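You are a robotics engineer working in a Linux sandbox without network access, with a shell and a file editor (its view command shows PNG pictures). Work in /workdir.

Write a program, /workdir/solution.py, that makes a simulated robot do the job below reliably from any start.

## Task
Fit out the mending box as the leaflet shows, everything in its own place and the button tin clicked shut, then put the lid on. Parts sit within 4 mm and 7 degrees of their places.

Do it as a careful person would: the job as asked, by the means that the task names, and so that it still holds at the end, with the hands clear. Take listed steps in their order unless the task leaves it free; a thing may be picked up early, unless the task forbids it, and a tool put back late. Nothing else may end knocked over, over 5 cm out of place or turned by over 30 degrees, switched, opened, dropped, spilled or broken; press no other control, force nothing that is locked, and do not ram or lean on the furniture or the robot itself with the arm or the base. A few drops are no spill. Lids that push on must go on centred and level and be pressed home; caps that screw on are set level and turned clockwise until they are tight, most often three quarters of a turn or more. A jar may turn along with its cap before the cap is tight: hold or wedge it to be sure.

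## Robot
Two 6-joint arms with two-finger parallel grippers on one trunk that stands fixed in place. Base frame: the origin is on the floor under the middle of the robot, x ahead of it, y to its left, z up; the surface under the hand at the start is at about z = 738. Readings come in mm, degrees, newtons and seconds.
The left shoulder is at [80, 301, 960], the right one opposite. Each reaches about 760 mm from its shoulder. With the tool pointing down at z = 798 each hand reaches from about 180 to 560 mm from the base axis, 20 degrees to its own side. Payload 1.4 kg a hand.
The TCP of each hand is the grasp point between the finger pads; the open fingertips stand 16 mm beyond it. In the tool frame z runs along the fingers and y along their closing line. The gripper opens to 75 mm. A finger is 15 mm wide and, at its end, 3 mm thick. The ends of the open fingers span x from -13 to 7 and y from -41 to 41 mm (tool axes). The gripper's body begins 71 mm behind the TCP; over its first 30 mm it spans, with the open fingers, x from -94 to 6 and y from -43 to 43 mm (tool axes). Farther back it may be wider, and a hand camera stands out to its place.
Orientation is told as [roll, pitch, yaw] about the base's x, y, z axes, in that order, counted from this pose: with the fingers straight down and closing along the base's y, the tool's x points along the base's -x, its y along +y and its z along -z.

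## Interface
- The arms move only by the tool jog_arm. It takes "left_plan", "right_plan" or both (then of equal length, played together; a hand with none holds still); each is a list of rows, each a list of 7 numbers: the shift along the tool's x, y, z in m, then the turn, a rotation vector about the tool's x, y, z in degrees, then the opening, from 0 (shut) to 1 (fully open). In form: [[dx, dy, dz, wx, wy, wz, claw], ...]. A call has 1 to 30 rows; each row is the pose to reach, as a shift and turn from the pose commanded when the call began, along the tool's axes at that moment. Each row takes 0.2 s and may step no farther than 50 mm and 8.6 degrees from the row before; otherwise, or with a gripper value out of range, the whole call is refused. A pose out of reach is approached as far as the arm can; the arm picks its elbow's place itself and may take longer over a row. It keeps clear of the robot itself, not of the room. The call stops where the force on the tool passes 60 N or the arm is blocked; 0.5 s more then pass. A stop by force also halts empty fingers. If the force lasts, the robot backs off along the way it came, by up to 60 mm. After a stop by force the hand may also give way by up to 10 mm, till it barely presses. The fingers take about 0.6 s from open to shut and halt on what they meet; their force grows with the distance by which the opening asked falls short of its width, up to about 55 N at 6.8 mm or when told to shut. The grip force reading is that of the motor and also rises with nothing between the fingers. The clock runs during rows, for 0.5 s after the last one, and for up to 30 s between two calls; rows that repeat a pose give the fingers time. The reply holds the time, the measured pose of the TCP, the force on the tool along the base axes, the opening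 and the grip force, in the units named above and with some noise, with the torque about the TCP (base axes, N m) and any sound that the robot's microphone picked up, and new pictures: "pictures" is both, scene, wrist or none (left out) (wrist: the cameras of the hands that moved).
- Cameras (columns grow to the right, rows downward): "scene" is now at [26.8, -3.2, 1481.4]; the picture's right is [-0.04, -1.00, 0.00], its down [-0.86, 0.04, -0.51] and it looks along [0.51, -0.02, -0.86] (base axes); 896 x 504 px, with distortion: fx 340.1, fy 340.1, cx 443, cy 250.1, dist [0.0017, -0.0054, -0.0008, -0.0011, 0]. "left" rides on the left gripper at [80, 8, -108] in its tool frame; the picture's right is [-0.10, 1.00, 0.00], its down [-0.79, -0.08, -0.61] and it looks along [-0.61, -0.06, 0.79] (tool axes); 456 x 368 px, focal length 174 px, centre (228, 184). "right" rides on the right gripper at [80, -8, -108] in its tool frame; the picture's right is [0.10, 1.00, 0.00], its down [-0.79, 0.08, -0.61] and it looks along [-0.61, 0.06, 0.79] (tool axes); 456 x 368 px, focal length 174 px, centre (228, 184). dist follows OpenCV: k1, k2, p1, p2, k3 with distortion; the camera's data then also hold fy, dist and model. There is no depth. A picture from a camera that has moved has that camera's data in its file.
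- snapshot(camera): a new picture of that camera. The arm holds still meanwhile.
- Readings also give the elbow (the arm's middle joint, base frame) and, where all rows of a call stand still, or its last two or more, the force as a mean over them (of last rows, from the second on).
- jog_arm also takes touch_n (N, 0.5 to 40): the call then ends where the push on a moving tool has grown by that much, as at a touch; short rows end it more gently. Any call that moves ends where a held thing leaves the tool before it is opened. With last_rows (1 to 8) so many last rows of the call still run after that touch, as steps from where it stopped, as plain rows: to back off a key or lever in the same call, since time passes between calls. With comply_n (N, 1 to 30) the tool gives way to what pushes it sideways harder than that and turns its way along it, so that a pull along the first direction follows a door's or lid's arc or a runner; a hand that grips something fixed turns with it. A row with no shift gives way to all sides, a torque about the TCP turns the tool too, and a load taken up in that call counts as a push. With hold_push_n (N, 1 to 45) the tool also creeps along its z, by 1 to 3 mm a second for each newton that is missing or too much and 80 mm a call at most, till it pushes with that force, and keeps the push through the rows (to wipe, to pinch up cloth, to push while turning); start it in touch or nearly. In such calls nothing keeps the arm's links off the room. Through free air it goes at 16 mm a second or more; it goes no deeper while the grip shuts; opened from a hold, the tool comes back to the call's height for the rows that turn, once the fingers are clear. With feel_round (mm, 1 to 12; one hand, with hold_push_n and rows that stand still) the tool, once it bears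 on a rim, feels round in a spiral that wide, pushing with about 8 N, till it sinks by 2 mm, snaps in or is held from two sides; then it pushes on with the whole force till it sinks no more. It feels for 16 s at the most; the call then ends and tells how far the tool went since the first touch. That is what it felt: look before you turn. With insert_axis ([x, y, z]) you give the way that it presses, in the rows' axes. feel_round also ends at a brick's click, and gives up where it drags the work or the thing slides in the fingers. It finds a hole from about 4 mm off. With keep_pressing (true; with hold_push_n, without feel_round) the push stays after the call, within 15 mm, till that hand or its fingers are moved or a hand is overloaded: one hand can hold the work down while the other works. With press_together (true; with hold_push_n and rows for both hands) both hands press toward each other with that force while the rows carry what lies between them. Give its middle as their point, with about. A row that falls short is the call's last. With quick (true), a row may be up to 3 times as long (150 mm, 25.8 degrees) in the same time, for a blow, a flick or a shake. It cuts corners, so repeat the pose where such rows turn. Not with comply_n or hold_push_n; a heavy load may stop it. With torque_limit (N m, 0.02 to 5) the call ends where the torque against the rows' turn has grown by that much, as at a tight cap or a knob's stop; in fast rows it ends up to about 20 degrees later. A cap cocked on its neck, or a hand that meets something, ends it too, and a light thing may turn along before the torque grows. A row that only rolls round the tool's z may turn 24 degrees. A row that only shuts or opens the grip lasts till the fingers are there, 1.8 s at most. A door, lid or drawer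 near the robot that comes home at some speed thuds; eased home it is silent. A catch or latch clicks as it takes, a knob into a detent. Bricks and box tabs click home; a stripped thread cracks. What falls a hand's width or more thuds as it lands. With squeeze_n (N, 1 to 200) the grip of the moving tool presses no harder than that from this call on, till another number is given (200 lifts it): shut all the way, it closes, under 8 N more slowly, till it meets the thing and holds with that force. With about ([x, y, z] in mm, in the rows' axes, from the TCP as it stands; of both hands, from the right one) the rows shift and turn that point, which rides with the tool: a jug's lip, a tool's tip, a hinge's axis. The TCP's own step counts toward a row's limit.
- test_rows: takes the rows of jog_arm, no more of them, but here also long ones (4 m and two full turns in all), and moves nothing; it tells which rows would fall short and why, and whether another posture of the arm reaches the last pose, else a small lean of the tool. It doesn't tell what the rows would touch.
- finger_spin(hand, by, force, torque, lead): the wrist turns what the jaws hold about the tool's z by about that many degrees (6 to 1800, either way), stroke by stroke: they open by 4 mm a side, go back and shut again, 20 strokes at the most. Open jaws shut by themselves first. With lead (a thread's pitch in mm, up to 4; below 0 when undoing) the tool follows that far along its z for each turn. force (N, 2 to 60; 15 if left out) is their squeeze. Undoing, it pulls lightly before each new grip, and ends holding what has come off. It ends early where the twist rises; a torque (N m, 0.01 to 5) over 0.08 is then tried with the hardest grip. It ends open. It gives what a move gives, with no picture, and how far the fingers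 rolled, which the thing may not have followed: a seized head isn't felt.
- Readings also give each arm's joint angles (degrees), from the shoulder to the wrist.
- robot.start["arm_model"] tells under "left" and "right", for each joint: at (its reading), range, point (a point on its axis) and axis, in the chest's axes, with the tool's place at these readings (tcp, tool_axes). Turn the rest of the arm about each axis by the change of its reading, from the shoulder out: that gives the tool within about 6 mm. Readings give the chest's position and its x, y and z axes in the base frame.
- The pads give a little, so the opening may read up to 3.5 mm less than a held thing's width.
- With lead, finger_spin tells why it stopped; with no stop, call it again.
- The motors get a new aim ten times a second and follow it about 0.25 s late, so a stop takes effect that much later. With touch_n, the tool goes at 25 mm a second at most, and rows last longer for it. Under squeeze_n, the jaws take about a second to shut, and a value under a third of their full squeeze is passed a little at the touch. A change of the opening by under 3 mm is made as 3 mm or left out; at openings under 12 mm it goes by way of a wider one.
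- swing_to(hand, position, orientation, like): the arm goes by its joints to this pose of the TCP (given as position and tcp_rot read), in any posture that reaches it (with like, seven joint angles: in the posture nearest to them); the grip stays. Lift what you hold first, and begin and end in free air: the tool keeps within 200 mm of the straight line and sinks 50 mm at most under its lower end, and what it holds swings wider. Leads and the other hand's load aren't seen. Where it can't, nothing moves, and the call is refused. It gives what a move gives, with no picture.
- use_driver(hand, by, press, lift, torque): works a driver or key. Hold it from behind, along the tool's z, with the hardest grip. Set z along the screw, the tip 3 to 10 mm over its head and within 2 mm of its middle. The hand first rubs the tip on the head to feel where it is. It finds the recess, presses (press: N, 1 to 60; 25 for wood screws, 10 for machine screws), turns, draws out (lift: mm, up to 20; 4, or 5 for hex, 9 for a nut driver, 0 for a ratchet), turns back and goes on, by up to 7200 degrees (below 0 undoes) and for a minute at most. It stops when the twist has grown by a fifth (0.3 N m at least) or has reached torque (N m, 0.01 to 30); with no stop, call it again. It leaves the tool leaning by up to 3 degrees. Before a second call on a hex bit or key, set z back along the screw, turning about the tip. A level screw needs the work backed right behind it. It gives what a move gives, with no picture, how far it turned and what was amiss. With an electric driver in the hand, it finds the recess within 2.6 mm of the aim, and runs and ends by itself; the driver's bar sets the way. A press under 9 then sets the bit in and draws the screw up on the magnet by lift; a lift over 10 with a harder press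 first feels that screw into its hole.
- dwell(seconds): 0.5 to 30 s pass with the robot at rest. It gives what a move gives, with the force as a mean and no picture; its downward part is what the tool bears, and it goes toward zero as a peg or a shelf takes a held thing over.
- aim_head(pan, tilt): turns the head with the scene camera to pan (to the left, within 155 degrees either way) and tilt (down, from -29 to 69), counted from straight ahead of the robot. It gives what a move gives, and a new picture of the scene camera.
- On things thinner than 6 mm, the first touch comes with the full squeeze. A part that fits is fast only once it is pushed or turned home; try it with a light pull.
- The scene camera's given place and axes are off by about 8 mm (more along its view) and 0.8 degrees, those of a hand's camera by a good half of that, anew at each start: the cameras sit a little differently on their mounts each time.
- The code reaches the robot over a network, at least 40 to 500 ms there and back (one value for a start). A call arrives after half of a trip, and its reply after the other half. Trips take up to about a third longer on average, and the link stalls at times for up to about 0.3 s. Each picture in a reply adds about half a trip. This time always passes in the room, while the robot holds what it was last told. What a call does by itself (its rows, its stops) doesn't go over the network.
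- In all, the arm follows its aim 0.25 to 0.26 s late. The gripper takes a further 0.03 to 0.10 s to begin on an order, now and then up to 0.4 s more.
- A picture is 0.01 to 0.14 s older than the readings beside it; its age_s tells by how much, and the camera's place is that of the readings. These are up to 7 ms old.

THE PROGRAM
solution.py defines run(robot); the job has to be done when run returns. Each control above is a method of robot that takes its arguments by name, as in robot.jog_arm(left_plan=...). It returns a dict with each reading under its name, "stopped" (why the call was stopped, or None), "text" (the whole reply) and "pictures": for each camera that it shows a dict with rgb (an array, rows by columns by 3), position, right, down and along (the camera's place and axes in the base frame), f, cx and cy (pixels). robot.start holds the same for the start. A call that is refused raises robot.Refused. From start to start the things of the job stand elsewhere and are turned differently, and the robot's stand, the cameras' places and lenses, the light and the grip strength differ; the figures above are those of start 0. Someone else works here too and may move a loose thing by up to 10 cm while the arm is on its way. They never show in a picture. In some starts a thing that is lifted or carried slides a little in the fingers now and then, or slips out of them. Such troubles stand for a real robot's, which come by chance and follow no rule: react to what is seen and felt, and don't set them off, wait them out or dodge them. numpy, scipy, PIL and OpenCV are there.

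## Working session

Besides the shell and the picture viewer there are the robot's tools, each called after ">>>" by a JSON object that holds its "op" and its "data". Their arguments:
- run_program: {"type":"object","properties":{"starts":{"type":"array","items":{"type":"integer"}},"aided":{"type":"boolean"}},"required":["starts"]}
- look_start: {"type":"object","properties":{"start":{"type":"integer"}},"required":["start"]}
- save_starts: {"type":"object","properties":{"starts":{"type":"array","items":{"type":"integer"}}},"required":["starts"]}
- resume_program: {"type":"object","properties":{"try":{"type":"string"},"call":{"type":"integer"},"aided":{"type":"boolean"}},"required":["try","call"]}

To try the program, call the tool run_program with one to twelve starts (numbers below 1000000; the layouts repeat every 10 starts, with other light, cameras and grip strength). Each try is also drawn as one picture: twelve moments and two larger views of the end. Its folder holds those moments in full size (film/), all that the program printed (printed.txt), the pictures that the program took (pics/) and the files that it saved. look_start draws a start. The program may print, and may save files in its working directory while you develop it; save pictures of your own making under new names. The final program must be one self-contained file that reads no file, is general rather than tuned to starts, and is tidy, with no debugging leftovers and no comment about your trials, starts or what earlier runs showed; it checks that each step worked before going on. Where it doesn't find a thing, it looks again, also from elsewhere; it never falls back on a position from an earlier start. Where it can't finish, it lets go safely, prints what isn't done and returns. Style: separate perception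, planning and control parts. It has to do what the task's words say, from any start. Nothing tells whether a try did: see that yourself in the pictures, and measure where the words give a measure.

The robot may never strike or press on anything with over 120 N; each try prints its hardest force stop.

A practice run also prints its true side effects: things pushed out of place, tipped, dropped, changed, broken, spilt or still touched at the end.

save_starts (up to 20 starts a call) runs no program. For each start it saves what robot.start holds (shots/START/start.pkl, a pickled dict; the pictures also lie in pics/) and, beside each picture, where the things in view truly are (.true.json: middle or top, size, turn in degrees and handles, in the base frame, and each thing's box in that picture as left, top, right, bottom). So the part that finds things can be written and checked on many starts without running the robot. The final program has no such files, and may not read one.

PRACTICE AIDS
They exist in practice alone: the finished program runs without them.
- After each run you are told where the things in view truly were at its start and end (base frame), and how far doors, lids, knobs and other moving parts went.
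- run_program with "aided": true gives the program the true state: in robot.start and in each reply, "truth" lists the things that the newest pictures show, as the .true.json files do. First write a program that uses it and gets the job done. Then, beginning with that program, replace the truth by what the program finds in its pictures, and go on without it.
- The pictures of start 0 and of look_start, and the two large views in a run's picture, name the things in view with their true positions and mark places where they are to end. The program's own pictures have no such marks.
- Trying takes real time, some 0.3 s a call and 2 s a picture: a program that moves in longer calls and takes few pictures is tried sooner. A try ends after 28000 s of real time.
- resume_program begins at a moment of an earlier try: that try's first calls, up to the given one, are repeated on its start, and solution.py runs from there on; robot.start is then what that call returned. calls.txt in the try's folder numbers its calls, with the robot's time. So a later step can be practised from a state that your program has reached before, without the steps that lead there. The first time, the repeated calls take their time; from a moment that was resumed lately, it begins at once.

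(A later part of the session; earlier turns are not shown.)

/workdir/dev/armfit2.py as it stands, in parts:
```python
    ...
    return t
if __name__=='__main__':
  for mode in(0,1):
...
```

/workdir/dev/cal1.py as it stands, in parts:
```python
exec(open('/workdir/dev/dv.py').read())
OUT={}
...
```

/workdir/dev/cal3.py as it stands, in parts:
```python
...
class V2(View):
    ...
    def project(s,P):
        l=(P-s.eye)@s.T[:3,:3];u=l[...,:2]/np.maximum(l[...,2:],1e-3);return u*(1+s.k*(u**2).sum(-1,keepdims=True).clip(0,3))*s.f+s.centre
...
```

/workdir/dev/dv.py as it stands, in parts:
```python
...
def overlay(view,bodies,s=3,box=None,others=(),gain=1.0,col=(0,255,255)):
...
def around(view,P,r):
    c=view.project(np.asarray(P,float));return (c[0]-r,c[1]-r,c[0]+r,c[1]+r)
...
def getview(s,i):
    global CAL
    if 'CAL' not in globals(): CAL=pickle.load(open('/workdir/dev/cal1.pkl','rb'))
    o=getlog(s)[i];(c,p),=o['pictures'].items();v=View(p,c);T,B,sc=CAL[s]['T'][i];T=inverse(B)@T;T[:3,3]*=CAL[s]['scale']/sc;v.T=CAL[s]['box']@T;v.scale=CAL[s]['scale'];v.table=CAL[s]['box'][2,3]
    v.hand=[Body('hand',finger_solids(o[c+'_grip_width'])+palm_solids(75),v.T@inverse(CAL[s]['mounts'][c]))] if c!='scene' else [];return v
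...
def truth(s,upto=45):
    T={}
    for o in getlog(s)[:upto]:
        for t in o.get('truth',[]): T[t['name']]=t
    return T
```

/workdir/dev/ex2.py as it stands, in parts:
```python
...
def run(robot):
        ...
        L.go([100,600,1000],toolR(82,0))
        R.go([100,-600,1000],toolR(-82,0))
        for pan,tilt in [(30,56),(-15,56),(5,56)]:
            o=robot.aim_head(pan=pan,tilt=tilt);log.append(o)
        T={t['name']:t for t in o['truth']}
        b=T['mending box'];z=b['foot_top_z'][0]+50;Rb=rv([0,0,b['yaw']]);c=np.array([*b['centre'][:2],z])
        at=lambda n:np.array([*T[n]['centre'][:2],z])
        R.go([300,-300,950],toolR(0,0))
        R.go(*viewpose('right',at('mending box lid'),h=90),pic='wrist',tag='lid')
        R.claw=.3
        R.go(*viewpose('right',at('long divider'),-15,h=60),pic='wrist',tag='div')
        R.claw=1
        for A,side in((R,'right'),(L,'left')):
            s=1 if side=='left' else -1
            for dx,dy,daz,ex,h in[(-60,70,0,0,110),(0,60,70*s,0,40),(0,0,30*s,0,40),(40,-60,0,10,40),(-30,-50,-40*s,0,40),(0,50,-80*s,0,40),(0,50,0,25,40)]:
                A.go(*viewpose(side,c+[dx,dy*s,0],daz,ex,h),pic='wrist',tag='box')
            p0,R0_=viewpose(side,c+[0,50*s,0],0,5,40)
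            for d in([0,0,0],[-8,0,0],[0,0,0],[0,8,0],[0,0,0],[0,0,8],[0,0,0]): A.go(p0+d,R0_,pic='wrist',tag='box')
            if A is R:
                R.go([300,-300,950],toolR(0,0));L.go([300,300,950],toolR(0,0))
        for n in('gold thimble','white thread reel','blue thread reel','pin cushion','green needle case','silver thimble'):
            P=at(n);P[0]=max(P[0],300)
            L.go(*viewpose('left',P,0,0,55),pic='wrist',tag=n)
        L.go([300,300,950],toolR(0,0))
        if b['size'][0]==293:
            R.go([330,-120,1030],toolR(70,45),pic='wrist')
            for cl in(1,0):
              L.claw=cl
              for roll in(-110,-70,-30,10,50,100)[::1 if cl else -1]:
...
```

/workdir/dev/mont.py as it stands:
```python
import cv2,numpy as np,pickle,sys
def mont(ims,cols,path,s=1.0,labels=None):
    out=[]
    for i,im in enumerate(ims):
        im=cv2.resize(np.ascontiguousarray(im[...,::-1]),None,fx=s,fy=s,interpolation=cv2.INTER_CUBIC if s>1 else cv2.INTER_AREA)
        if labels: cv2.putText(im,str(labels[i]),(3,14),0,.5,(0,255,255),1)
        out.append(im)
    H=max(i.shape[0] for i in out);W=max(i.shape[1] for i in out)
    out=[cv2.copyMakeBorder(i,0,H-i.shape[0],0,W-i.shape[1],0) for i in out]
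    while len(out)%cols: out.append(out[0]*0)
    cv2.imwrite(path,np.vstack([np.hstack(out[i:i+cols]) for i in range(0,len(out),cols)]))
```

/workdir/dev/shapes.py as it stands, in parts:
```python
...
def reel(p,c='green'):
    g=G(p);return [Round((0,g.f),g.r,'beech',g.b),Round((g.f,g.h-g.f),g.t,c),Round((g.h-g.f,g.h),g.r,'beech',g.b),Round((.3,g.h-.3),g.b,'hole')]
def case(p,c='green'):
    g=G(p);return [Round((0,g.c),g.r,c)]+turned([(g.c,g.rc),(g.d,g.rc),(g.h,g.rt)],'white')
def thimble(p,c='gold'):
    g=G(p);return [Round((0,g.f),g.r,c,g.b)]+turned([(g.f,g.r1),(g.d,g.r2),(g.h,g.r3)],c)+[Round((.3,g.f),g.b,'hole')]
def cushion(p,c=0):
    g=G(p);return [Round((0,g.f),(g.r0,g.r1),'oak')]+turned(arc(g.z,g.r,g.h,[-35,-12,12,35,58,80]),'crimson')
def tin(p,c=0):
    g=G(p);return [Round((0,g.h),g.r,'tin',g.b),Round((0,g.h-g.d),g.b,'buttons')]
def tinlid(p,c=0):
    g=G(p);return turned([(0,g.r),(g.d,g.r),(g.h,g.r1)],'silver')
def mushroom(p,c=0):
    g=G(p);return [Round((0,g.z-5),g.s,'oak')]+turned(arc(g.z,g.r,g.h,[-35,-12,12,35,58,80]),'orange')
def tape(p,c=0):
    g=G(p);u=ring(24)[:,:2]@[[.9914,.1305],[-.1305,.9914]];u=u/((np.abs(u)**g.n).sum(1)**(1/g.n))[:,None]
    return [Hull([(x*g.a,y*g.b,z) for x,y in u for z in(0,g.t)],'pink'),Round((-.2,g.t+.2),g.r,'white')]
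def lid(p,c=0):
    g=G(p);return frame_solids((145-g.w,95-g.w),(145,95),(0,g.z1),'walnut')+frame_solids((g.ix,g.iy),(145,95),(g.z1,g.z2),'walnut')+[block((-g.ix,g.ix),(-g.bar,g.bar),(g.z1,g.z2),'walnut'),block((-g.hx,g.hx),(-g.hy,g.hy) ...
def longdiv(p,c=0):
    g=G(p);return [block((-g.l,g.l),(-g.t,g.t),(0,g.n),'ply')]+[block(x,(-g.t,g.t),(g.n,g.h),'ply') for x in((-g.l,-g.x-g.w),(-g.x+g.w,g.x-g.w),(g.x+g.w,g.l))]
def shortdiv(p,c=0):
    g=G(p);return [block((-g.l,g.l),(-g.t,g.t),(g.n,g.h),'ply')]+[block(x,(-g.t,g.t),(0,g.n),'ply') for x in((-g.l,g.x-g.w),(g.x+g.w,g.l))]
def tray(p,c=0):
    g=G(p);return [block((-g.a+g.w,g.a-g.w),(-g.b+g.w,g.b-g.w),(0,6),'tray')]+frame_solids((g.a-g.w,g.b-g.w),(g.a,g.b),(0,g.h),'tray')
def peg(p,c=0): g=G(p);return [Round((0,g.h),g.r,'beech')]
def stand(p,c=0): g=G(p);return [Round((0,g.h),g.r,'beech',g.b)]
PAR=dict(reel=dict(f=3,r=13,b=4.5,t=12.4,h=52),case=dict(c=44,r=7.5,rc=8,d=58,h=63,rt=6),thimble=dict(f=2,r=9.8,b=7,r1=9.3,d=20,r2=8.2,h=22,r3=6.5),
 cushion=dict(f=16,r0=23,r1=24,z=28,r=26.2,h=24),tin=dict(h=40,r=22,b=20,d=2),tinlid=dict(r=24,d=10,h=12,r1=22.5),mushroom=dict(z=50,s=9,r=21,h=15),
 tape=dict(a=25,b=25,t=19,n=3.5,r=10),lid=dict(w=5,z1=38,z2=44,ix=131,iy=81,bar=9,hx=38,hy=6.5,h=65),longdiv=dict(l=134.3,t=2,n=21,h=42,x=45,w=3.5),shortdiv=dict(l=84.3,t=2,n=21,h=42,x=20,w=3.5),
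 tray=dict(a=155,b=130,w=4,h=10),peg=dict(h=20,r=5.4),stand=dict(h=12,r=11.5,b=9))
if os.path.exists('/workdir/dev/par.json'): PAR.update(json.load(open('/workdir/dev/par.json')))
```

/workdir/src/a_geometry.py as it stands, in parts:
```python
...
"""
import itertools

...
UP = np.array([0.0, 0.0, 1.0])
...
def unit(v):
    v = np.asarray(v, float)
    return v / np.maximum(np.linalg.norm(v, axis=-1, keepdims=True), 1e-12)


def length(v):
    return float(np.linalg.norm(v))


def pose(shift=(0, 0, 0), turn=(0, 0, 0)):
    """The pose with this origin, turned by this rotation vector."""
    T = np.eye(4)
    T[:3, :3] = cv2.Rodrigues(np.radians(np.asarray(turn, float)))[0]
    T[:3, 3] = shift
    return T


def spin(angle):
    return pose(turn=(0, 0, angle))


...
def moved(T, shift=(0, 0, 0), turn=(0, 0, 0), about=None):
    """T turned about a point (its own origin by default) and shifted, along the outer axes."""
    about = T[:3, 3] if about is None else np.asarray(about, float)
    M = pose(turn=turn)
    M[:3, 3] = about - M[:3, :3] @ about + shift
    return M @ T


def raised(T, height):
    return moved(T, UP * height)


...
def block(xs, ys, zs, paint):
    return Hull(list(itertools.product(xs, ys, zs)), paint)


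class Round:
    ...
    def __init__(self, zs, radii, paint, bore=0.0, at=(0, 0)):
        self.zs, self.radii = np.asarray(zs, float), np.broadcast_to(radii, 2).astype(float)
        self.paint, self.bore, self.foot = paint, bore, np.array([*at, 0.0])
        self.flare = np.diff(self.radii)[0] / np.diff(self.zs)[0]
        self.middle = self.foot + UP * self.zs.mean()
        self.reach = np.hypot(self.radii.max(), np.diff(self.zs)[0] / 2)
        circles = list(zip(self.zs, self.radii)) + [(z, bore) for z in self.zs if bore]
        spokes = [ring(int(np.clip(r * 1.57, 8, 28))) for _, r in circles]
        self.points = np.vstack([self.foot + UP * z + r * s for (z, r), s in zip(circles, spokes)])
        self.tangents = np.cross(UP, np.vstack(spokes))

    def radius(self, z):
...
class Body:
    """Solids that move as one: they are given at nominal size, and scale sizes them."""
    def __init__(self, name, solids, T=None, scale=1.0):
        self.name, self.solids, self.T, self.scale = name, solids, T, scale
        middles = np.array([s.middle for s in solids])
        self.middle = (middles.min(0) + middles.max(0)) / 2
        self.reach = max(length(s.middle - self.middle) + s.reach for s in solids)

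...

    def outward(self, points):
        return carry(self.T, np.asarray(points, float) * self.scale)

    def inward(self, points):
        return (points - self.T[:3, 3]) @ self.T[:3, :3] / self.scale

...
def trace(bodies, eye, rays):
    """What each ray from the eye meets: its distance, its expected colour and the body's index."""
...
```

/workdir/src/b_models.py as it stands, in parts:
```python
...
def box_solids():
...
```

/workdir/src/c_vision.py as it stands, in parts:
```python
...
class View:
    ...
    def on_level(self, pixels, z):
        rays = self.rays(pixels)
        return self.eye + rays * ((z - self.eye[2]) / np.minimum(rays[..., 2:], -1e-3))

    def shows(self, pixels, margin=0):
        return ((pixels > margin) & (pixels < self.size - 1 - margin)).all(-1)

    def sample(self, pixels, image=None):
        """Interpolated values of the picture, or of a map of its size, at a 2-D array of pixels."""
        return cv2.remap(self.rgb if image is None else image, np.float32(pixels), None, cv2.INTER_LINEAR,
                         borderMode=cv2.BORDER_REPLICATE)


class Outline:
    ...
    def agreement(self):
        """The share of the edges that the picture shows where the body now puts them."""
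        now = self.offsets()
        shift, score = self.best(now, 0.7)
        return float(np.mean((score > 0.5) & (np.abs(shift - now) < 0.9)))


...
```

View /workdir/v/a.png

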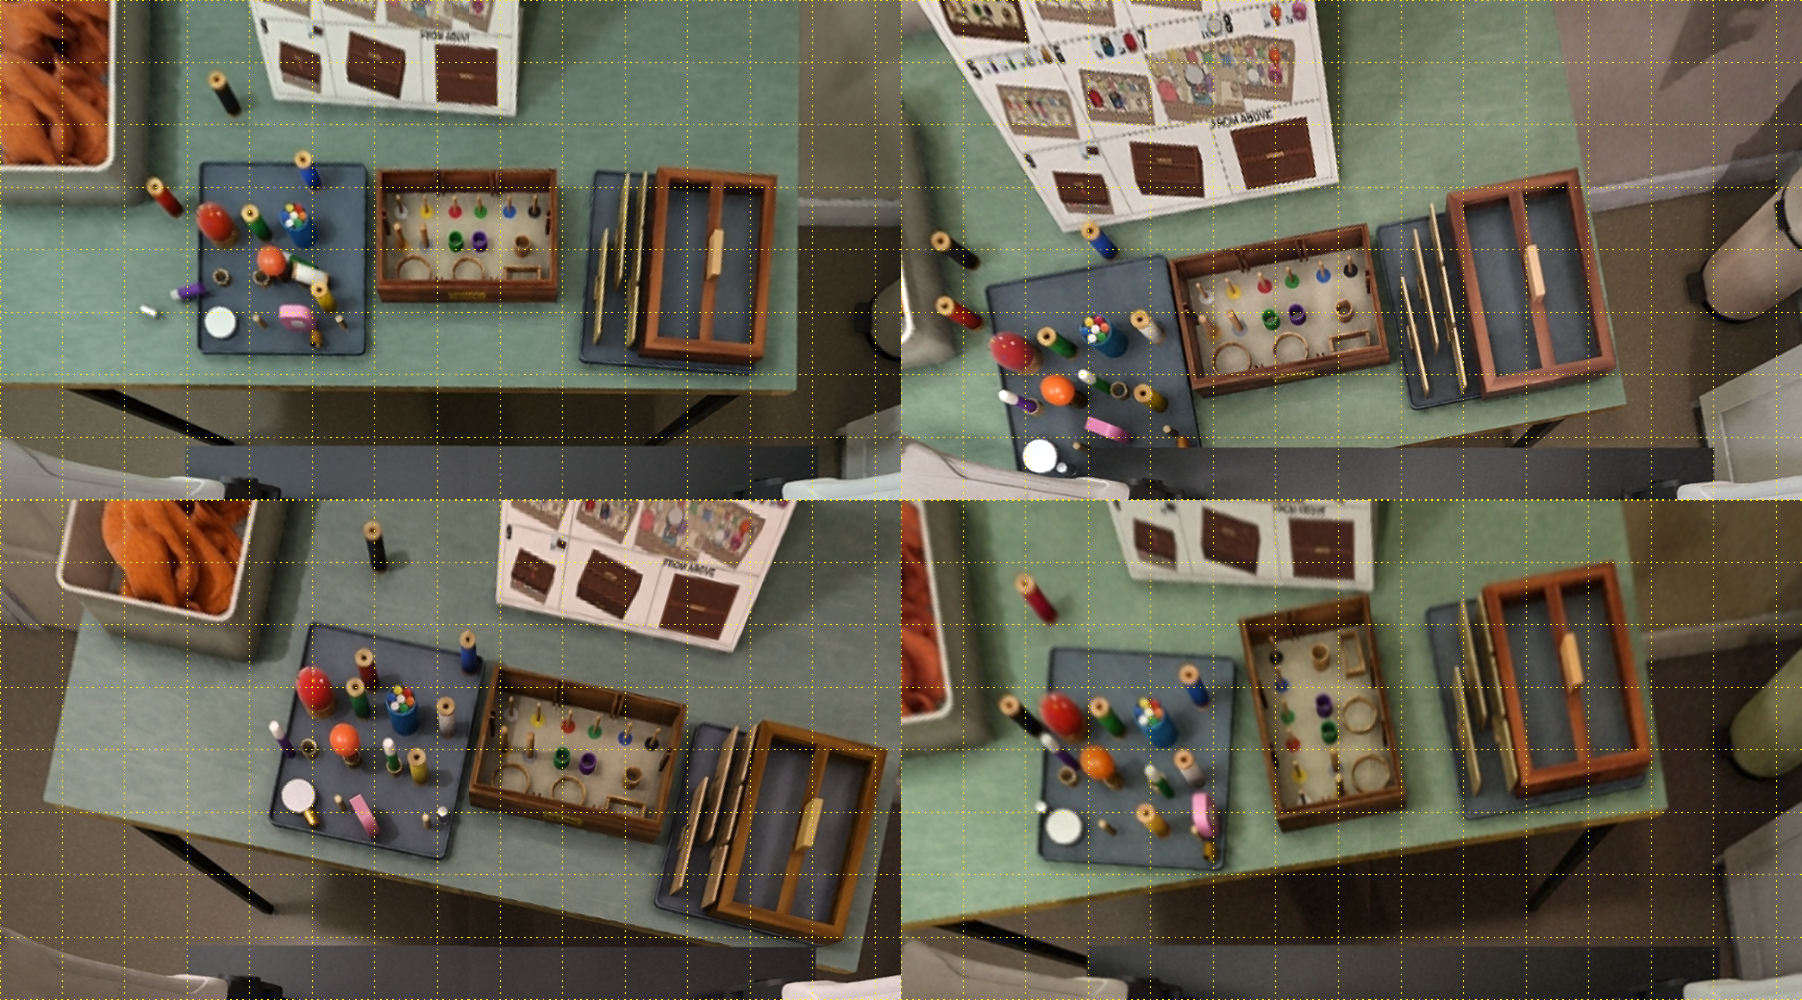

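```bash
cd /workdir; cat > src/c_vision2.py <<'E'


UNLIKE = 2.3


def chroma(rgb):
    """Two numbers for the hue and depth of a colour, and the logarithm of its brightness."""
    total = rgb.sum(-1, keepdims=True) + 25
    return np.concatenate([rgb @ np.float32([[0.71, 0.41], [-0.71, 0.41], [0, -0.82]]) / total, np.log(total)], -1)


def tint(rgb):
    """A colour in units of how much the look of one paint varies."""
    c = chroma(rgb)
    depth = np.linalg.norm(c[..., :2], axis=-1, keepdims=True) + 1e-6
    return np.concatenate([2.8 * c[..., :2] * np.arcsinh(depth / 0.1) / depth, 2.2 * c[..., 2:]], -1)


def unlike(gap):
    return np.minimum(np.log1p((gap * gap).sum(-1)), UNLIKE)


def pixel_grid(width, height):
    return np.stack(np.meshgrid(np.arange(width), np.arange(height)), -1)


def blurred(image, sigma):
    return cv2.GaussianBlur(np.float32(image), (0, 0), sigma)


class Spotter:
    """Finds things in one view by their colours, where the backdrop does not explain the picture."""

    CELL = 3.0

    def __init__(self, view, backdrop):
        self.view, self.backdrop = view, backdrop
        shape = view.rgb.shape[:2]
        _, expected, owner = trace(backdrop, view.eye, view.rays(pixel_grid(*view.size)).reshape(-1, 3))
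        grounds = np.array([body.solids[0].paint for body in backdrop] + ["table"])[owner].reshape(shape)
        colours = chroma(blurred(view.rgb, 0.7))
        strange, light, cover = np.full(shape, UNLIKE), 0.0, 1e-3
        self.bare = np.zeros(shape, bool)
        for paint in ("table", "tray"):
            usual, samples = chroma(np.float32(PAINT[paint])), colours[grounds == paint][::7]
            if len(samples) < 50:
                continue
            hue = usual[:2]
            for width in (0.03, 0.02, 0.015, 0.012, 0.012):
                hue = np.average(samples[:, :2], 0, np.exp(-0.5 * ((samples[:, :2] - hue) ** 2).sum(1) / width ** 2) + 1e-9)
            off = (colours[..., :2] - hue) / 0.02
            bare = (grounds == paint) & ((off * off).sum(-1) < 2)
            for _ in range(2):
                weight, total = blurred(bare, 10) + 1e-4, blurred(bare * (colours[..., 2] - usual[2]), 10)
                brighter = colours[..., 2] - usual[2] - total / weight
                bare &= np.abs(brighter) < 0.3
            light, cover, self.bare = light + total, cover + weight, self.bare | bare
            gap = np.dstack([off, np.maximum(brighter, 0) / 0.14, np.minimum(brighter, 0) / 0.55])
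            strange = np.minimum(strange, np.where(weight > 0.01, unlike(gap), UNLIKE))
        light = np.clip(blurred(light, 12) / blurred(cover, 12), -0.8, 0.4)
        self.lit = np.float32(view.rgb * np.exp(-0.8 * light)[..., None])
        built = np.where(np.isin(grounds, ("table", "tray")), UNLIKE, unlike(tint(self.lit) - tint(expected).reshape(*shape, 3)))
        built[grounds == "hand"] = 0
        self.strange = np.float32(np.minimum(strange, ndimage.minimum_filter(built, 3)))

    def places(self, body, level, others, around, radius, count):
        """Where on a level the body's colours gather most."""
        view = self.view
        steps = np.arange(-radius, radius + 1, self.CELL)
        points = np.stack(np.meshgrid(around[0] + steps, around[1] + steps, [level]), -1)[:, :, 0]
        pixels = view.project(points)
        strange = self.strange.copy()
        for other in others:
            corners = view.project(other.outward(other.corners))
            if np.abs(corners).max() < 5000:
                cv2.fillConvexPoly(strange, cv2.convexHull(np.int32(corners.round())), 0)
        seen = tint(view.sample(pixels, self.lit))
        shades = tint(np.outer((1, 0.7, 0.45), PAINT[body.paint]))
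        gain = view.sample(pixels, strange) - 0.4 - np.min([unlike(seen - shade) for shade in shades], 0)
        gain = np.maximum(gain, 0) * view.shows(pixels)
        width = 0.45 * body.reach / self.CELL
        gain = blurred(gain, width) - 0.9 * blurred(gain, 2.2 * width)
        peaks = (gain == ndimage.maximum_filter(gain, int(2 * width) + 1)) & (gain > 0.2 * max(gain.max(), 0.02))
        return points[peaks][np.argsort(-gain[peaks])[:count]]

    def matches(self, body, poses, place, others, grain):
        """Slides the body in each pose about a place; gives (gain, share of the possible gain, pose), best first."""
        view = self.view
        distance = length(place - view.eye)
        grain = max(grain, 0.6 * distance / view.f)
        half, slide = int(body.reach * body.scale * 1.1 / grain) + 3, int(max(0.55 * body.reach, 12) / grain)
        along = unit(place - view.eye)
        right = unit(np.cross(along, view.T[:3, 1]))
        axes = np.array([right, np.cross(along, right)]) * grain
        size = 2 * (half + slide) + 1
        points = place + (pixel_grid(size, size) - half - slide) @ axes
        pixels, rays = view.project(points), unit(points - view.eye)
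        seen, strange = tint(view.sample(pixels, self.lit)), view.sample(pixels, self.strange)
        depth, colour, owner = trace(others + self.backdrop, view.eye, rays.reshape(-1, 3))
        known = ((owner >= 0) & (owner < len(others))).reshape(size, size)
        explained = np.where(known, unlike(seen - tint(colour).reshape(size, size, 3)) + 0.3, UNLIKE)
        strange = np.minimum(strange, ndimage.minimum_filter(explained, 3))
        open_view = (depth.reshape(size, size) > distance - 0.6 * body.reach) & view.shows(pixels)
        inner, gains, found = rays[slide:-slide, slide:-slide].reshape(-1, 3), {}, []

        def gain_of(colour):
            if colour not in gains:
                gain = np.float32((strange - 0.3 - unlike(seen - tint(np.float32(colour)))) * open_view)
                gains[colour] = np.lib.stride_tricks.sliding_window_view(gain, (2 * slide + 1,) * 2)
            return gains[colour]

        for T in poses:
            middle = body.at(T).centre
            T = moved(T, view.eye + along * (middle[2] - view.eye[2]) / min(along[2], -0.05) - middle)
            _, colour, owner = trace([body.at(T)], view.eye, inner)
            gap, nearest = ndimage.distance_transform_edt(owner.reshape(-1, 2 * half + 1) < 0, return_indices=True)
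            rows, columns = np.nonzero(gap <= 3)
            colour = colour.reshape(-1, 2 * half + 1, 3)[tuple(nearest[:, rows, columns])]
            codes = np.round(np.log(colour) * 5)
            _, firsts, groups = np.unique(codes @ [1, 64, 4096], return_index=True, return_inverse=True)
            inside, beside, total = gap[rows, columns] == 0, gap[rows, columns] > 1, 0.0
            for group, first in enumerate(firsts):
                gain = gain_of(gains.setdefault(codes[first].tobytes(), tuple(colour[first])))
                own, rim = inside & (groups == group), beside & (groups == group)
                total = total + gain[rows[own], columns[own]].sum(0) - 0.8 * np.maximum(gain[rows[rim], columns[rim]], 0).sum(0)
            shift = np.array(np.unravel_index(np.argmax(total), total.shape))[::-1] - slide
            middle = body.at(T).centre
            T = moved(T, view.on_level(view.project(place + shift @ axes), middle[2]) - middle)
            found.append((total.max() * grain ** 2, total.max() / max(inside.sum(), 1) / (UNLIKE - 0.3), T))
        return sorted(found, key=lambda entry: -entry[0])
E
python - <<'E'
p='/workdir/src/a_geometry.py';s=open(p).read()
a=s.index('        middles = np.array([s.middle');b=s.index('    def outward')
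s=s[:a]+'''        self.corners = np.vstack([s.corners for s in solids])
        self.middle = (self.corners.min(0) + self.corners.max(0)) / 2
        self.reach = np.linalg.norm(self.corners - self.middle, axis=1).max() + 0.5
        self.paint = max(solids, key=lambda s: s.reach).paint

    def at(self, T):
        other = copy.copy(self)
        other.T = T
        return other

    @property
    def centre(self):
        return self.outward(self.middle)

    @property
    def foot(self):
        return self.outward(self.corners)[:, 2].min()

'''+s[b:]
s=s.replace("        self.tangents = np.cross(UP, np.vstack(spokes))\n","        self.corners, self.tangents = self.points, np.cross(UP, np.vstack(spokes))\n").replace("import itertools","import copy\nimport itertools")
open(p,'w').write(s)
E
cat > dev/det1.py <<'E'
exec(open('/workdir/dev/dv.py').read());exec(open('/workdir/dev/shapes.py').read())
K={'box':(box_solids(),[(0,360)],7,'lining'),'tray1':(tray(PAR['tray']),[(0,180)],9,'tray'),'mending box lid':(lid(PAR['lid']),[(0,180)],5,'walnut'),'tray2':(tray(PAR['tray']),[(0,180)],9,'tray'),
 'long divider':(longdiv(PAR['longdiv']),[(0,180)],2.5,'ply'),'short1':(shortdiv(PAR['shortdiv']),[(0,180)],2.5,'ply'),'short2':(shortdiv(PAR['shortdiv']),[(0,180)],2.5,'ply'),
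 'pin cushion':(cushion(PAR['cushion']),[(0,0),(90,360)],2,'crimson'),'tin':(tin(PAR['tin']),[(0,0),(90,360)],2,'tin'),'tape':(tape(PAR['tape']),[(0,90),(90,180)],2,'pink'),'mushroom':(mushroom(PAR['mushroom']),[(0,0),(75,360)],2,'orange'),'tinlid':(tinlid(PAR['tinlid']),[(0,0)],2,'silver')}
for c in 'blue red yellow green black white'.split(): K[c+' thread reel']=(reel(PAR['reel'],c),[(0,0),(90,180)],1.8,c)
for c in ('purple','green'): K[c+' needle case']=(case(PAR['case'],c),[(0,0),(90,360)],1.8,c)
for c in ('gold','silver'): K[c+' thimble']=(thimble(PAR['thimble'],c),[(0,0),(94,360),(180,0)],1.3,c)
for k in '12': K['stand'+k]=(stand(PAR['stand']),[(0,0)],1.3,'beech')
for k in '12': K['peg'+k]=(peg(PAR['peg']),[(0,0)],1.3,'beech')
PLAT=Body('platform',[block((-300,152),(-400,400),(800,894),'hand')],np.eye(4))
def detect(v,names,W,table,scale,log=print):
    sp=None
    for n in names:
        t=time.time();sol,rests,grain,paint=K[n];b=Body(n,sol,np.eye(4),scale);b.paint=paint
        big=[w for w in W.values() if w.reach>150 and w.name!=n];small=[w for w in W.values() if w.reach<=150 and w.name!=n]
        if sp is None or b.reach>150: sp=Spotter(v,big+[PLAT]+v.hand)
        def ground(P): return table+(6 if b.reach<200 and n!='box' and any((abs(w.inward(P)[:2])<w.corners.max(0)[:2]).all() for w in W.values() if 'tray' in w.name) else 0)
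        R=[]
        for P in sp.places(b,table+b.middle[2]+3,small,(450,150),700,2 if b.reach>80 else 4):
            poses=[spin(y)@pose(turn=(tl,0,0)) for tl,per in rests for y in np.linspace(0,per,max(1,int(per/np.degrees(3*grain/b.reach))),endpoint=False)]
            poses=[raised(T,ground(P)-b.at(T).foot) for T in poses]
            R.append(sp.matches(b,poses,P,small,grain)[0])
        R.sort(key=lambda r:-r[0])
        if not R: continue
        T0=R[0][2];b=b.at(T0);c=b.centre
        def arr(x): b.T=moved(T0,x[:3]*[2*grain,2*grain,1],(0,0,x[3]*np.degrees(2*grain/b.reach)),c)
        x,C,O=fit(arr,4,lambda:[(v,b,big+small+[PLAT]+v.hand)],(5,3,2) if b.reach>80 else (3,2))
        b.q=R[0][1];b.ag=O[0].agreement() if O else 0;b.second=R[1][0]/R[0][0] if len(R)>1 else 0;b.dt=time.time()-t
        if b.q>.05: W[n]=b
        if b.reach>150: sp=None
if __name__=='__main__':
  ims=[];ALL={}
  for s in map(int,sys.argv[1]):
    v=getview(s,5);W={};detect(v,K,W,v.table,v.scale);T=truth(s,6);out=[]
    for n,b in W.items():
        e=length((b.centre-T[n]['centre'])[:2]) if n in T else -1
        out.append(f"{n.replace('thread ','').replace('needle ','')}:{b.q:.2f}/{b.ag:.2f}/{b.second:.1f}"+(f" ERR{e:.0f}" if e>7 else ''))
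    print(s,round(sum(b.dt for b in W.values())),' '.join(out),flush=True);ALL[s]={n:b.T for n,b in W.items()}
    c=v.project(W['box'].centre);ims.append(overlay(v,list(W.values()),3.2,(c[0]-290,c[1]-90,c[0]+230,c[1]+80),gain=1.2))
    pickle.dump(ALL[s],open(f'dev/det1_{s}.pkl','wb'))
  mont(ims,1,f'v/a{sys.argv[1][0]}.png')
E
python dev/det1.py 012 & python dev/det1.py 345; wait
```

```text
0 6 box:0.08/0.00/0.6 tray1:0.47/0.44/0.6 mending box lid:0.19/0.19/0.8 ERR1096 tray2:0.27/0.25/0.9 long divider:0.55/0.09/0.4 ERR313 short1:0.56/0.00/0.6 short2:0.43/0.06/0.7 pin cushion:0.41/0.65/0.3 tin:0.38/0.49/-0.1 tape:0.60/0.76/-0.1 mushroom:0.63/0.64/0.9 tinlid:0.75/0.60/0.9 blue reel:0.48/0.96/0.0 red reel:0.48/0.98/0.3 ERR9 yellow reel:0.60/0.84/0.3 green reel:0.46/0.94/-0.0 black reel:0.41/1.00/0.2 white reel:0.57/0.13/0.9 ERR909 purple case:0.54/0.48/0.3 ERR8 green case:0.26/0.37/0.2 ERR22 gold thimble:0.48/0.60/0.8 silver thimble:0.53/0.53/1.0 ERR254 stand1:0.42/0.00/0.8 stand2:0.44/0.00/0.7 peg1:0.49/0.64/0.7 peg2:0.27/0.18/1.0
3 7 box:0.06/0.04/-2.3 tray1:0.51/0.46/0.6 mending box lid:0.10/0.16/0.2 ERR389 tray2:0.37/0.27/0.9 long divider:0.55/0.77/0.6 short1:0.23/0.22/0.7 short2:0.44/0.56/0.7 pin cushion:0.64/0.68/0.4 tin:0.38/0.53/0.1 tape:0.67/0.86/0.0 mushroom:0.67/0.86/0.6 tinlid:0.76/0.53/0.7 blue reel:0.44/0.95/0.0 red reel:0.50/1.00/0.5 yellow reel:0.62/0.91/0.2 green reel:0.44/0.96/-0.3 black reel:0.35/1.00/0.5 white reel:0.64/0.27/0.9 ERR578 purple case:0.67/0.88/-0.0 green case:0.59/0.94/0.1 gold thimble:0.40/0.25/0.9 ERR131 silver thimble:0.54/0.24/0.9 ERR796 stand1:0.52/0.71/0.6 stand2:0.34/0.36/1.0 peg1:0.64/0.45/0.6 peg2:0.32/0.23/1.0
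1 6 box:0.10/0.02/0.7 tray1:0.42/0.43/0.4 mending box lid:0.11/0.19/0.2 ERR1104 tray2:0.14/0.48/0.1 long divider:0.41/0.10/0.3 ERR355 short1:0.25/0.16/0.5 short2:0.17/0.05/0.6 pin cushion:0.70/0.59/-0.4 tin:0.28/0.45/0.0 tape:0.38/0.78/-0.0 mushroom:0.62/0.63/0.7 tinlid:0.74/0.53/1.0 blue reel:0.16/0.75/-1.2 red reel:0.46/0.97/-0.0 yellow reel:0.64/0.88/0.3 green reel:0.40/0.94/0.1 black reel:0.36/0.92/0.4 white reel:0.61/0.30/0.9 ERR930 purple case:0.21/0.63/-0.1 green case:0.60/0.90/0.1 gold thimble:0.32/0.50/1.0 ERR334 silver thimble:0.58/0.00/0.9 ERR1023 stand1:0.44/0.06/0.7 stand2:0.37/0.17/0.8 peg1:0.45/0.23/0.8 peg2:0.37/0.67/0.7
4 6 box:0.24/0.05/0.7 tray1:0.42/0.50/0.2 mending box lid:0.08/0.06/1.0 ERR121 long divider:0.52/0.01/0.5 ERR357 short1:0.40/0.03/0.9 short2:0.51/0.08/0.9 pin cushion:0.63/0.56/0.1 tin:0.25/0.36/0.1 tape:0.69/0.69/-0.1 mushroom:0.66/0.62/0.8 tinlid:0.58/0.56/1.0 blue reel:0.45/0.82/0.0 red reel:0.57/0.87/0.2 yellow reel:0.56/0.75/0.4 green reel:0.56/0.90/-0.1 black reel:0.16/0.15/0.7 ERR653 white reel:0.54/0.08/1.0 ERR548 purple case:0.24/0.60/-0.2 green case:0.47/0.96/0.0 gold thimble:0.42/0.41/0.7 ERR255 silver thimble:0.43/0.39/1.0 ERR247 stand1:0.40/0.00/1.0 stand2:0.36/0.27/0.8 peg1:0.51/0.32/0.8 peg2:0.58/0.68/0.9
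2 6 box:0.18/0.02/0.9 tray1:0.52/0.48/0.5 mending box lid:0.14/0.08/0.8 ERR279 tray2:0.25/0.39/0.0 long divider:0.50/0.00/0.9 ERR512 short1:0.48/0.00/0.9 short2:0.49/0.02/0.9 pin cushion:0.59/0.63/0.5 tin:0.39/0.57/-0.5 tape:0.63/0.83/0.3 mushroom:0.58/0.74/0.8 tinlid:0.65/0.64/0.8 blue reel:0.51/1.00/0.0 red reel:0.59/1.00/0.8 yellow reel:0.54/0.86/0.3 green reel:0.49/0.97/-0.1 black reel:0.36/1.00/0.5 white reel:0.62/0.41/0.9 ERR950 purple case:0.47/0.66/0.6 green case:0.55/0.98/0.0 gold thimble:0.44/0.38/1.0 silver thimble:0.45/0.43/1.0 ERR202 stand1:0.41/0.33/0.9 stand2:0.37/0.33/1.0 peg1:0.56/0.59/0.8 peg2:0.45/0.14/0.9
5 6 box:0.20/0.01/0.9 tray1:0.17/0.24/0.0 mending box lid:0.22/0.11/0.5 ERR1133 long divider:0.51/0.00/0.6 ERR1131 short1:0.60/0.48/0.7 short2:0.43/0.12/0.9 pin cushion:0.58/0.56/0.2 tin:0.29/0.33/-0.9 tape:0.49/0.81/0.2 mushroom:0.72/0.68/0.8 tinlid:0.63/0.64/0.3 blue reel:0.35/0.92/0.2 red reel:0.51/0.96/0.4 yellow reel:0.62/0.69/0.4 green reel:0.45/0.94/0.5 black reel:0.36/1.00/0.3 white reel:0.43/0.18/0.9 ERR405 purple case:0.42/0.68/0.5 green case:0.36/0.84/0.8 gold thimble:0.49/0.79/0.6 silver thimble:0.34/0.17/1.0 ERR372 stand1:0.58/0.71/0.8 stand2:0.50/0.32/0.9 peg1:0.49/0.23/1.0 peg2:0.55/0.32/1.0
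```

View /workdir/v/a0.png

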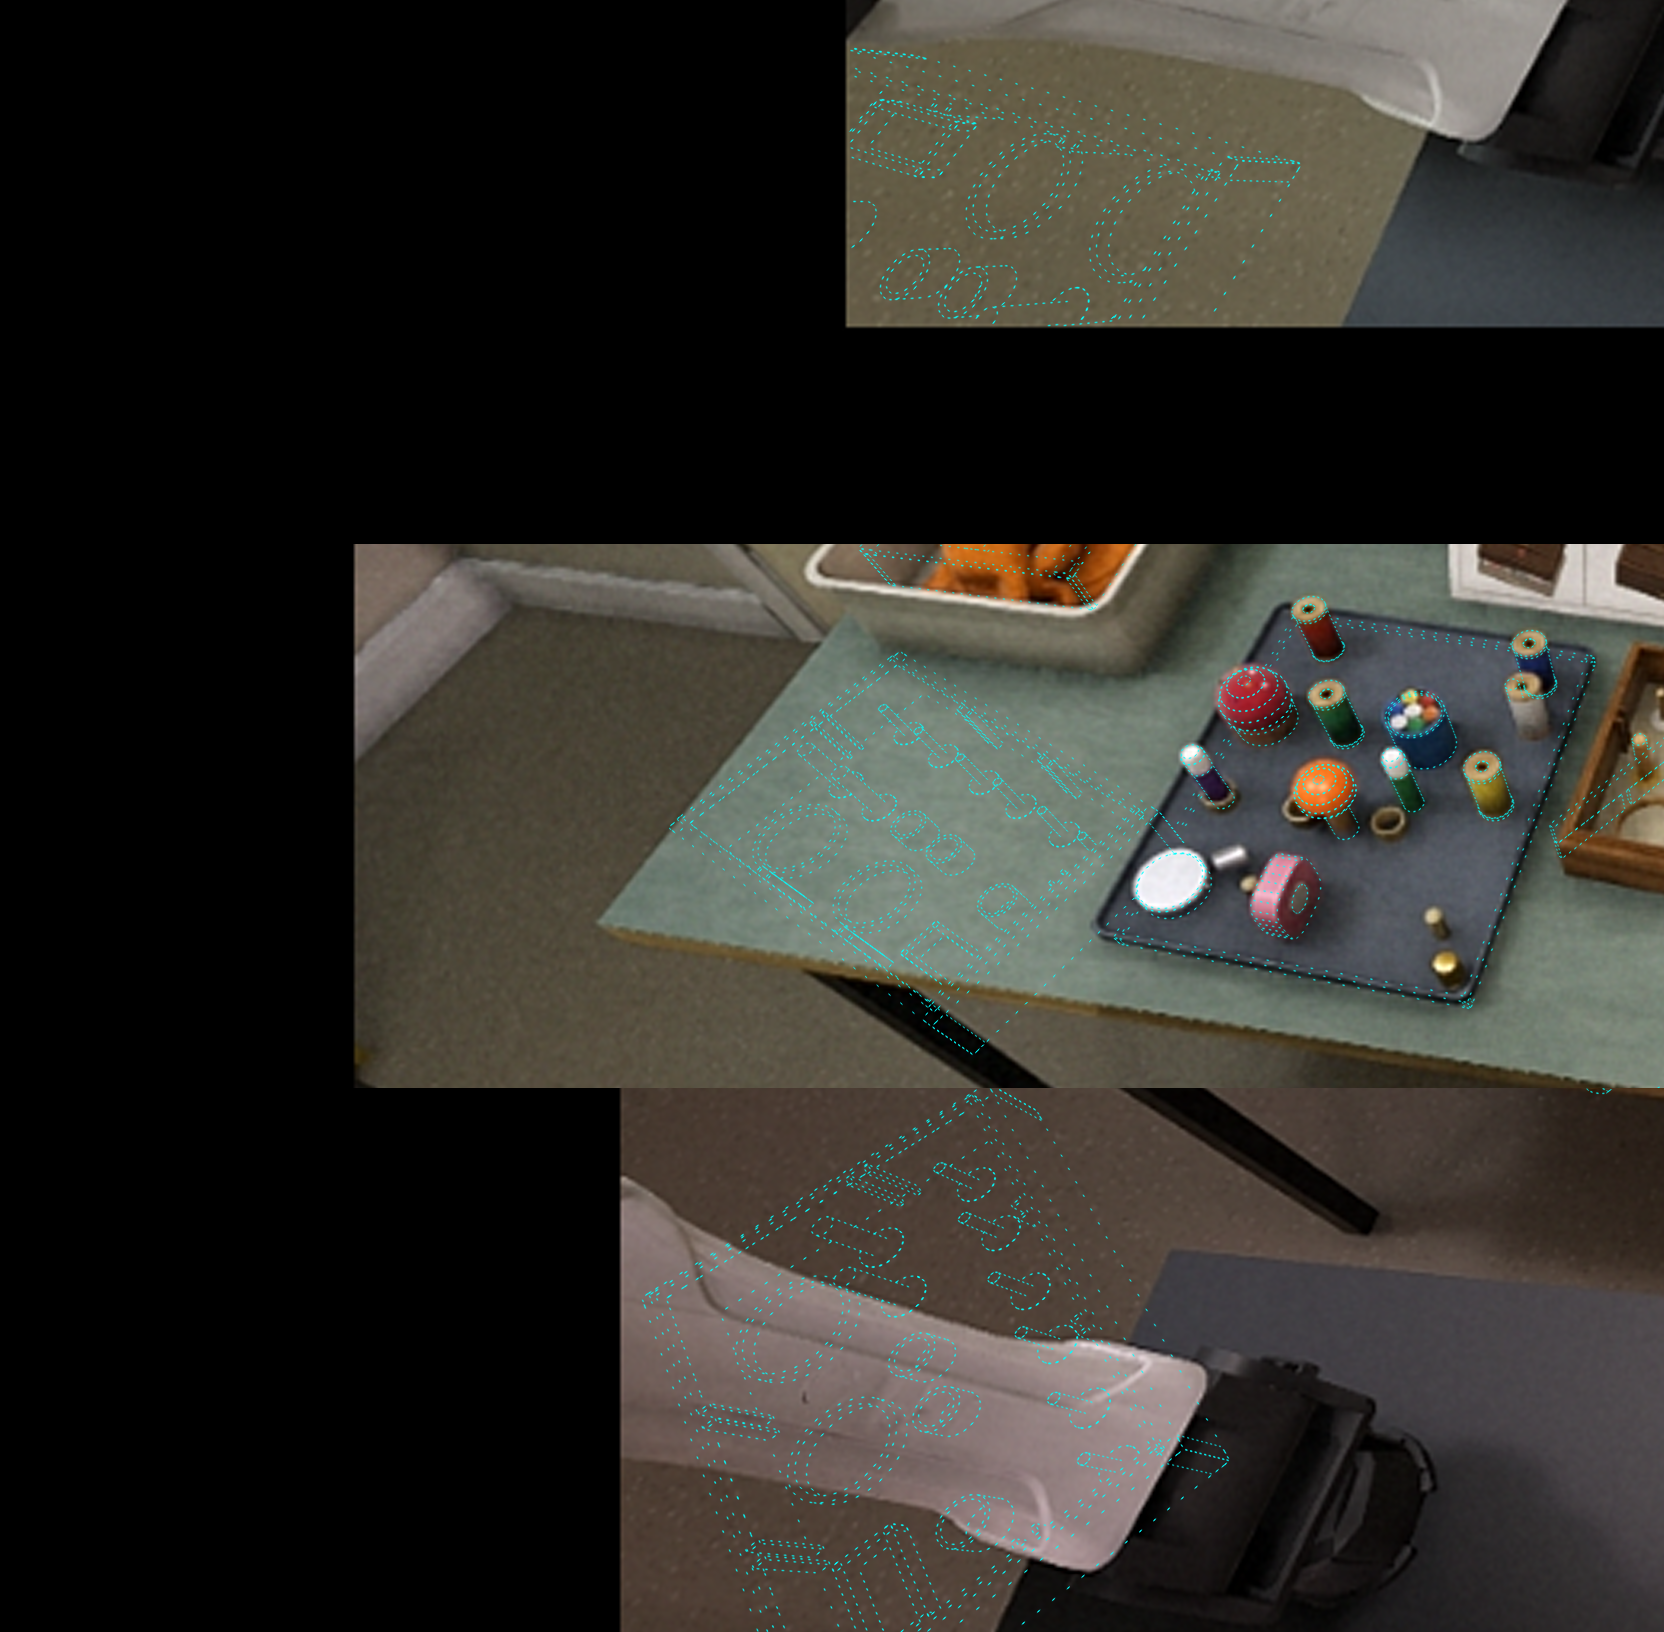

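```bash
cd /workdir; python - <<'E'
p='/workdir/src/c_vision2.py';s=open(p).read()
a=s.index('    def places(');b=s.index('    def matches(')
s=s[:a]+'''    def places(self, body, level, others, area, count):
        """Where within an area of the table's map the body's colours gather most."""
        view = self.view
        points = MAP + UP * level
        pixels = view.project(points)
        strange = self.strange.copy()
        for other in others:
            corners = view.project(other.outward(other.corners))
            if np.abs(corners).max() < 5000:
                cv2.fillConvexPoly(strange, cv2.convexHull(np.int32(corners.round())), 0)
        seen = tint(view.sample(pixels, self.lit))
        shades = tint(np.outer((1, 0.7, 0.45), PAINT[body.paint]))
        gain = view.sample(pixels, strange) - 0.4 - np.min([unlike(seen - shade) for shade in shades], 0)
        gain = np.maximum(gain, 0) * view.shows(pixels) * grown(area, 30)
        width = 0.4 * body.reach / CELL
        gain = (blurred(gain, width) - 0.8 * blurred(gain, 2.2 * width)) * area
        places, least = [], 0.15 * max(gain.max(), 0.02)
        while len(places) < count and gain.max() > least:
            places.append(points[np.unravel_index(gain.argmax(), gain.shape)])
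            gain[np.linalg.norm(points - places[-1], axis=-1) < max(0.85 * body.reach, 20)] = 0
        return places

'''+s[b:]
s=s.replace('''    CELL = 3.0

''','')
s=s.replace('''UNLIKE = 2.3
''','''UNLIKE = 2.3
CELL = 4.0
MAP = np.stack(np.meshgrid(np.arange(40, 960, CELL), np.arange(-900, 1000, CELL), [0.0]), -1)[:, :, 0]
''')
s=s.replace('''class Spotter:''','''def room_within(area):
    """How far each cell of an area of the map lies from its border."""
    return cv2.distanceTransform(np.uint8(area), cv2.DIST_L2, 5) * CELL


def grown(area, distance):
    return room_within(~area) <= distance if distance > 0 else room_within(area) > -distance


def filled_hull(area):
    hull = cv2.convexHull(np.int32(np.argwhere(area)[:, ::-1]))
    return cv2.fillConvexPoly(np.zeros(area.shape, np.uint8), hull, 1) > 0


class Spotter:''')
s=s.replace('''    def places(''','''    def mapped(self, image, level):
        pixels = self.view.project(MAP + UP * level)
        return (self.view.sample(pixels, np.float32(image)) > 0.5) & self.view.shows(pixels)

    def places(''')
open(p,'w').write(s)
p='/workdir/dev/det1.py';s=open(p).read()
a=s.index('def detect');b=s.index("if __name__")
s=s[:a]+'''def detect(v,names,W,table,scale,log=print):
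    sp=Spotter(v,[PLAT]);bare=grown(grown(sp.mapped(sp.bare,table),-14),14);lab,_=ndimage.label(bare);cnt=np.bincount(lab.ravel());cnt[0]=0
    area=top=filled_hull(cnt[lab]>.12*cnt.max())
    for n in names:
        t=time.time();sol,rests,grain,paint=K[n];b0=Body(n,sol,np.eye(4),scale);b0.paint=paint
        big=[w for w in W.values() if w.reach>150 and w.name!=n];small=[w for w in W.values() if w.reach<=150 and w.name!=n]
        if sp is None: sp=Spotter(v,big+[PLAT]+v.hand)
        if n=='long divider':
            area=grown(top,12)&~grown(grown(grown(sp.mapped(sp.strange>1.3,table),6),-56),56)
        def ground(P): return table+(6 if b0.reach<200 and n!='box' and any((abs(w.inward(P)[:2])<w.corners.max(0)[:2]).all() for w in W.values() if 'tray' in w.name) else 0)
        R=[]
        for P in sp.places(b0,table+b0.middle[2]+3,small,grown(area,-60) if b0.reach>150 else area,5):
            poses=[spin(y)@pose(turn=(tl,0,0)) for tl,per in rests for y in np.linspace(0,per,max(1,int(per/np.degrees(3*grain/b0.reach))),endpoint=False)]
            poses=[raised(T,ground(P)-b0.at(T).foot) for T in poses]
            R.append(sp.matches(b0,poses,P,small,grain)[0])
        R.sort(key=lambda r:-r[0]);F=[]
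        for r in R[:4]:
            if r[0]<.4*R[0][0] or r[0]<=0: break
            T0=r[2];b=b0.at(T0);c=b.centre
            def arr(x): b.T=moved(T0,x[:3]*[2*grain,2*grain,1],(0,0,x[3]*np.degrees(2*grain/b.reach)),c)
            x,C,O=fit(arr,4,lambda:[(v,b,big+small+[PLAT]+v.hand)],(7,5,3,2) if b.reach>80 else (3,2))
            b.q=r[1];b.ag=O[0].agreement() if O else 0;b.sc=r[0]*(b.ag+.1);F.append(b)
        F.sort(key=lambda b:-b.sc)
        if not F: continue
        b=F[0];b.second=max([f.sc/b.sc for f in F if length(f.centre-b.centre)>15]+[0]);b.dt=time.time()-t
        W[n]=b
        if b.reach>150: sp=None
    return area
'''+s[b:]
s=s.replace("detect(v,K,W","area=detect(v,K,W").replace("    c=v.project(W['box']","    e=v.project(MAP[area&~grown(area,-5)]+UP*v.table);e=np.int32(e[v.shows(e)]);v.rgb[e[:,1],e[:,0]]=(255,0,255)\n    c=v.project(W['box']")
open(p,'w').write(s)
E
sed -i 's/a=155,b=130/a=160,b=139/' dev/shapes.py
python dev/det1.py 012 & python dev/det1.py 345; wait
```

```text
0 9 box:0.12/0.05/0.0 tray1:0.50/0.73/0.3 mending box lid:0.26/0.48/0.4 ERR376 tray2:0.23/0.73/0.4 long divider:0.54/0.00/0.0 ERR1140 short1:0.66/0.86/0.1 short2:0.49/0.01/0.9 pin cushion:0.41/0.62/0.0 tin:0.38/0.47/0.0 tape:0.60/0.77/0.0 mushroom:0.62/0.67/0.6 tinlid:0.74/0.62/0.3 blue reel:0.47/0.96/0.0 red reel:0.18/0.25/0.8 ERR230 yellow reel:0.61/0.87/0.0 green reel:0.47/0.95/0.0 black reel:0.18/0.26/0.6 ERR660 white reel:0.52/0.67/0.3 purple case:0.55/0.53/0.0 green case:0.01/0.31/0.0 ERR283 gold thimble:0.46/0.62/0.5 silver thimble:0.56/0.13/0.9 ERR1131 stand1:0.37/0.51/0.8 stand2:0.36/0.37/0.6 peg1:0.51/0.50/0.9 peg2:0.53/0.39/0.6
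3 10 box:0.08/0.05/0.6 tray1:0.51/0.85/0.5 mending box lid:0.29/0.51/0.3 tray2:0.33/0.32/0.9 long divider:0.29/0.05/0.9 ERR1311 short1:0.20/0.12/0.8 short2:0.29/0.02/0.0 pin cushion:0.65/0.66/0.0 tin:0.37/0.42/0.0 tape:0.66/0.86/0.0 mushroom:0.66/0.82/0.3 tinlid:0.70/0.59/0.5 blue reel:0.42/0.95/0.0 red reel:0.21/0.18/0.7 ERR335 yellow reel:0.61/0.94/0.0 green reel:0.46/0.98/0.0 black reel:0.18/0.06/0.9 ERR856 white reel:0.63/0.27/0.9 ERR578 purple case:0.45/0.72/0.0 green case:0.63/0.91/0.0 gold thimble:0.30/0.61/0.6 silver thimble:0.52/0.41/0.8 ERR704 stand1:0.55/0.79/0.9 stand2:0.39/1.00/0.3 peg1:0.51/0.73/0.8 peg2:0.65/0.45/0.9
1 9 box:0.22/0.09/0.0 tray1:0.40/0.81/0.5 mending box lid:0.31/0.52/0.0 tray2:0.27/0.25/0.8 long divider:0.29/0.09/0.6 ERR359 short1:0.34/0.52/0.8 short2:0.25/0.50/0.6 pin cushion:0.71/0.59/0.0 tin:0.01/0.12/0.0 tape:0.17/0.27/0.4 mushroom:0.52/0.39/0.5 tinlid:0.58/0.21/0.6 red reel:0.27/0.98/0.0 yellow reel:0.13/0.37/1.0 ERR179 black reel:0.32/0.27/0.5 ERR404 white reel:0.55/0.44/0.7 ERR417 purple case:0.41/0.81/0.0 green case:0.03/0.27/0.0 ERR264 gold thimble:0.32/0.46/0.9 ERR333 silver thimble:0.45/0.31/0.8 ERR113 stand1:0.34/0.22/0.4 stand2:0.38/0.02/0.9 peg1:0.37/0.50/0.6 peg2:0.44/0.15/0.9
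4 10 box:0.24/0.06/0.7 tray1:0.42/0.65/0.7 mending box lid:0.13/0.12/0.9 ERR190 tray2:0.07/0.14/0.8 long divider:0.58/0.14/0.8 ERR265 short1:0.62/0.01/0.8 short2:0.29/0.05/0.9 pin cushion:0.62/0.56/0.0 tin:0.25/0.38/0.0 tape:0.68/0.67/0.0 mushroom:0.65/0.62/0.5 tinlid:0.74/0.56/0.3 blue reel:0.45/0.82/0.0 red reel:0.57/0.87/0.0 yellow reel:0.57/0.77/0.0 green reel:0.56/0.88/0.0 black reel:0.03/0.21/0.0 ERR648 white reel:0.57/0.55/0.3 purple case:0.18/0.80/0.0 green case:0.47/0.96/0.0 gold thimble:0.42/0.41/1.0 ERR255 silver thimble:0.39/0.05/1.0 ERR1098 stand1:0.30/0.42/0.3 stand2:0.28/0.08/1.0 peg1:0.58/0.68/0.7 peg2:0.55/0.55/0.6
2 10 box:0.39/0.85/0.2 tray1:0.50/0.82/0.5 mending box lid:0.39/0.58/0.2 ERR7 tray2:0.12/0.38/0.0 long divider:0.52/0.65/0.2 ERR879 short1:0.51/0.03/0.9 short2:0.52/0.02/0.9 pin cushion:0.59/0.67/0.1 tin:0.39/0.44/0.0 tape:0.63/0.81/0.0 mushroom:0.59/0.73/0.3 tinlid:0.66/0.54/0.0 blue reel:0.51/1.00/0.0 red reel:0.59/1.00/0.0 yellow reel:0.55/0.88/0.0 green reel:0.49/0.96/0.0 black reel:0.36/1.00/0.0 white reel:0.43/0.46/0.7 ERR240 purple case:0.45/0.89/0.0 green case:0.54/0.98/0.0 gold thimble:0.45/0.69/0.5 silver thimble:0.37/0.73/0.6 stand1:0.33/0.25/0.6 stand2:0.37/0.29/0.5 peg1:0.61/0.83/0.4 peg2:0.50/0.40/0.7
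5 9 box:0.48/0.66/0.1 tray1:0.15/0.70/0.8 mending box lid:0.26/0.47/0.1 long divider:0.48/0.12/0.7 ERR1085 short1:0.58/0.04/0.9 short2:0.63/0.02/0.9 pin cushion:0.58/0.46/0.0 tin:0.29/0.38/0.0 tape:0.50/0.81/0.0 mushroom:0.72/0.68/0.2 tinlid:0.63/0.63/0.0 blue reel:0.35/0.87/0.0 red reel:0.51/0.98/0.0 yellow reel:0.62/0.69/0.0 green reel:0.45/0.94/0.0 black reel:0.35/1.00/0.0 white reel:0.37/0.40/0.9 ERR229 purple case:0.43/0.75/0.0 ERR8 green case:0.34/0.84/0.0 gold thimble:0.49/0.78/0.2 silver thimble:0.31/0.40/0.6 ERR138 stand1:0.58/0.74/0.1 stand2:0.19/0.30/0.9 peg1:0.60/0.78/0.9 peg2:0.62/0.72/0.6
```

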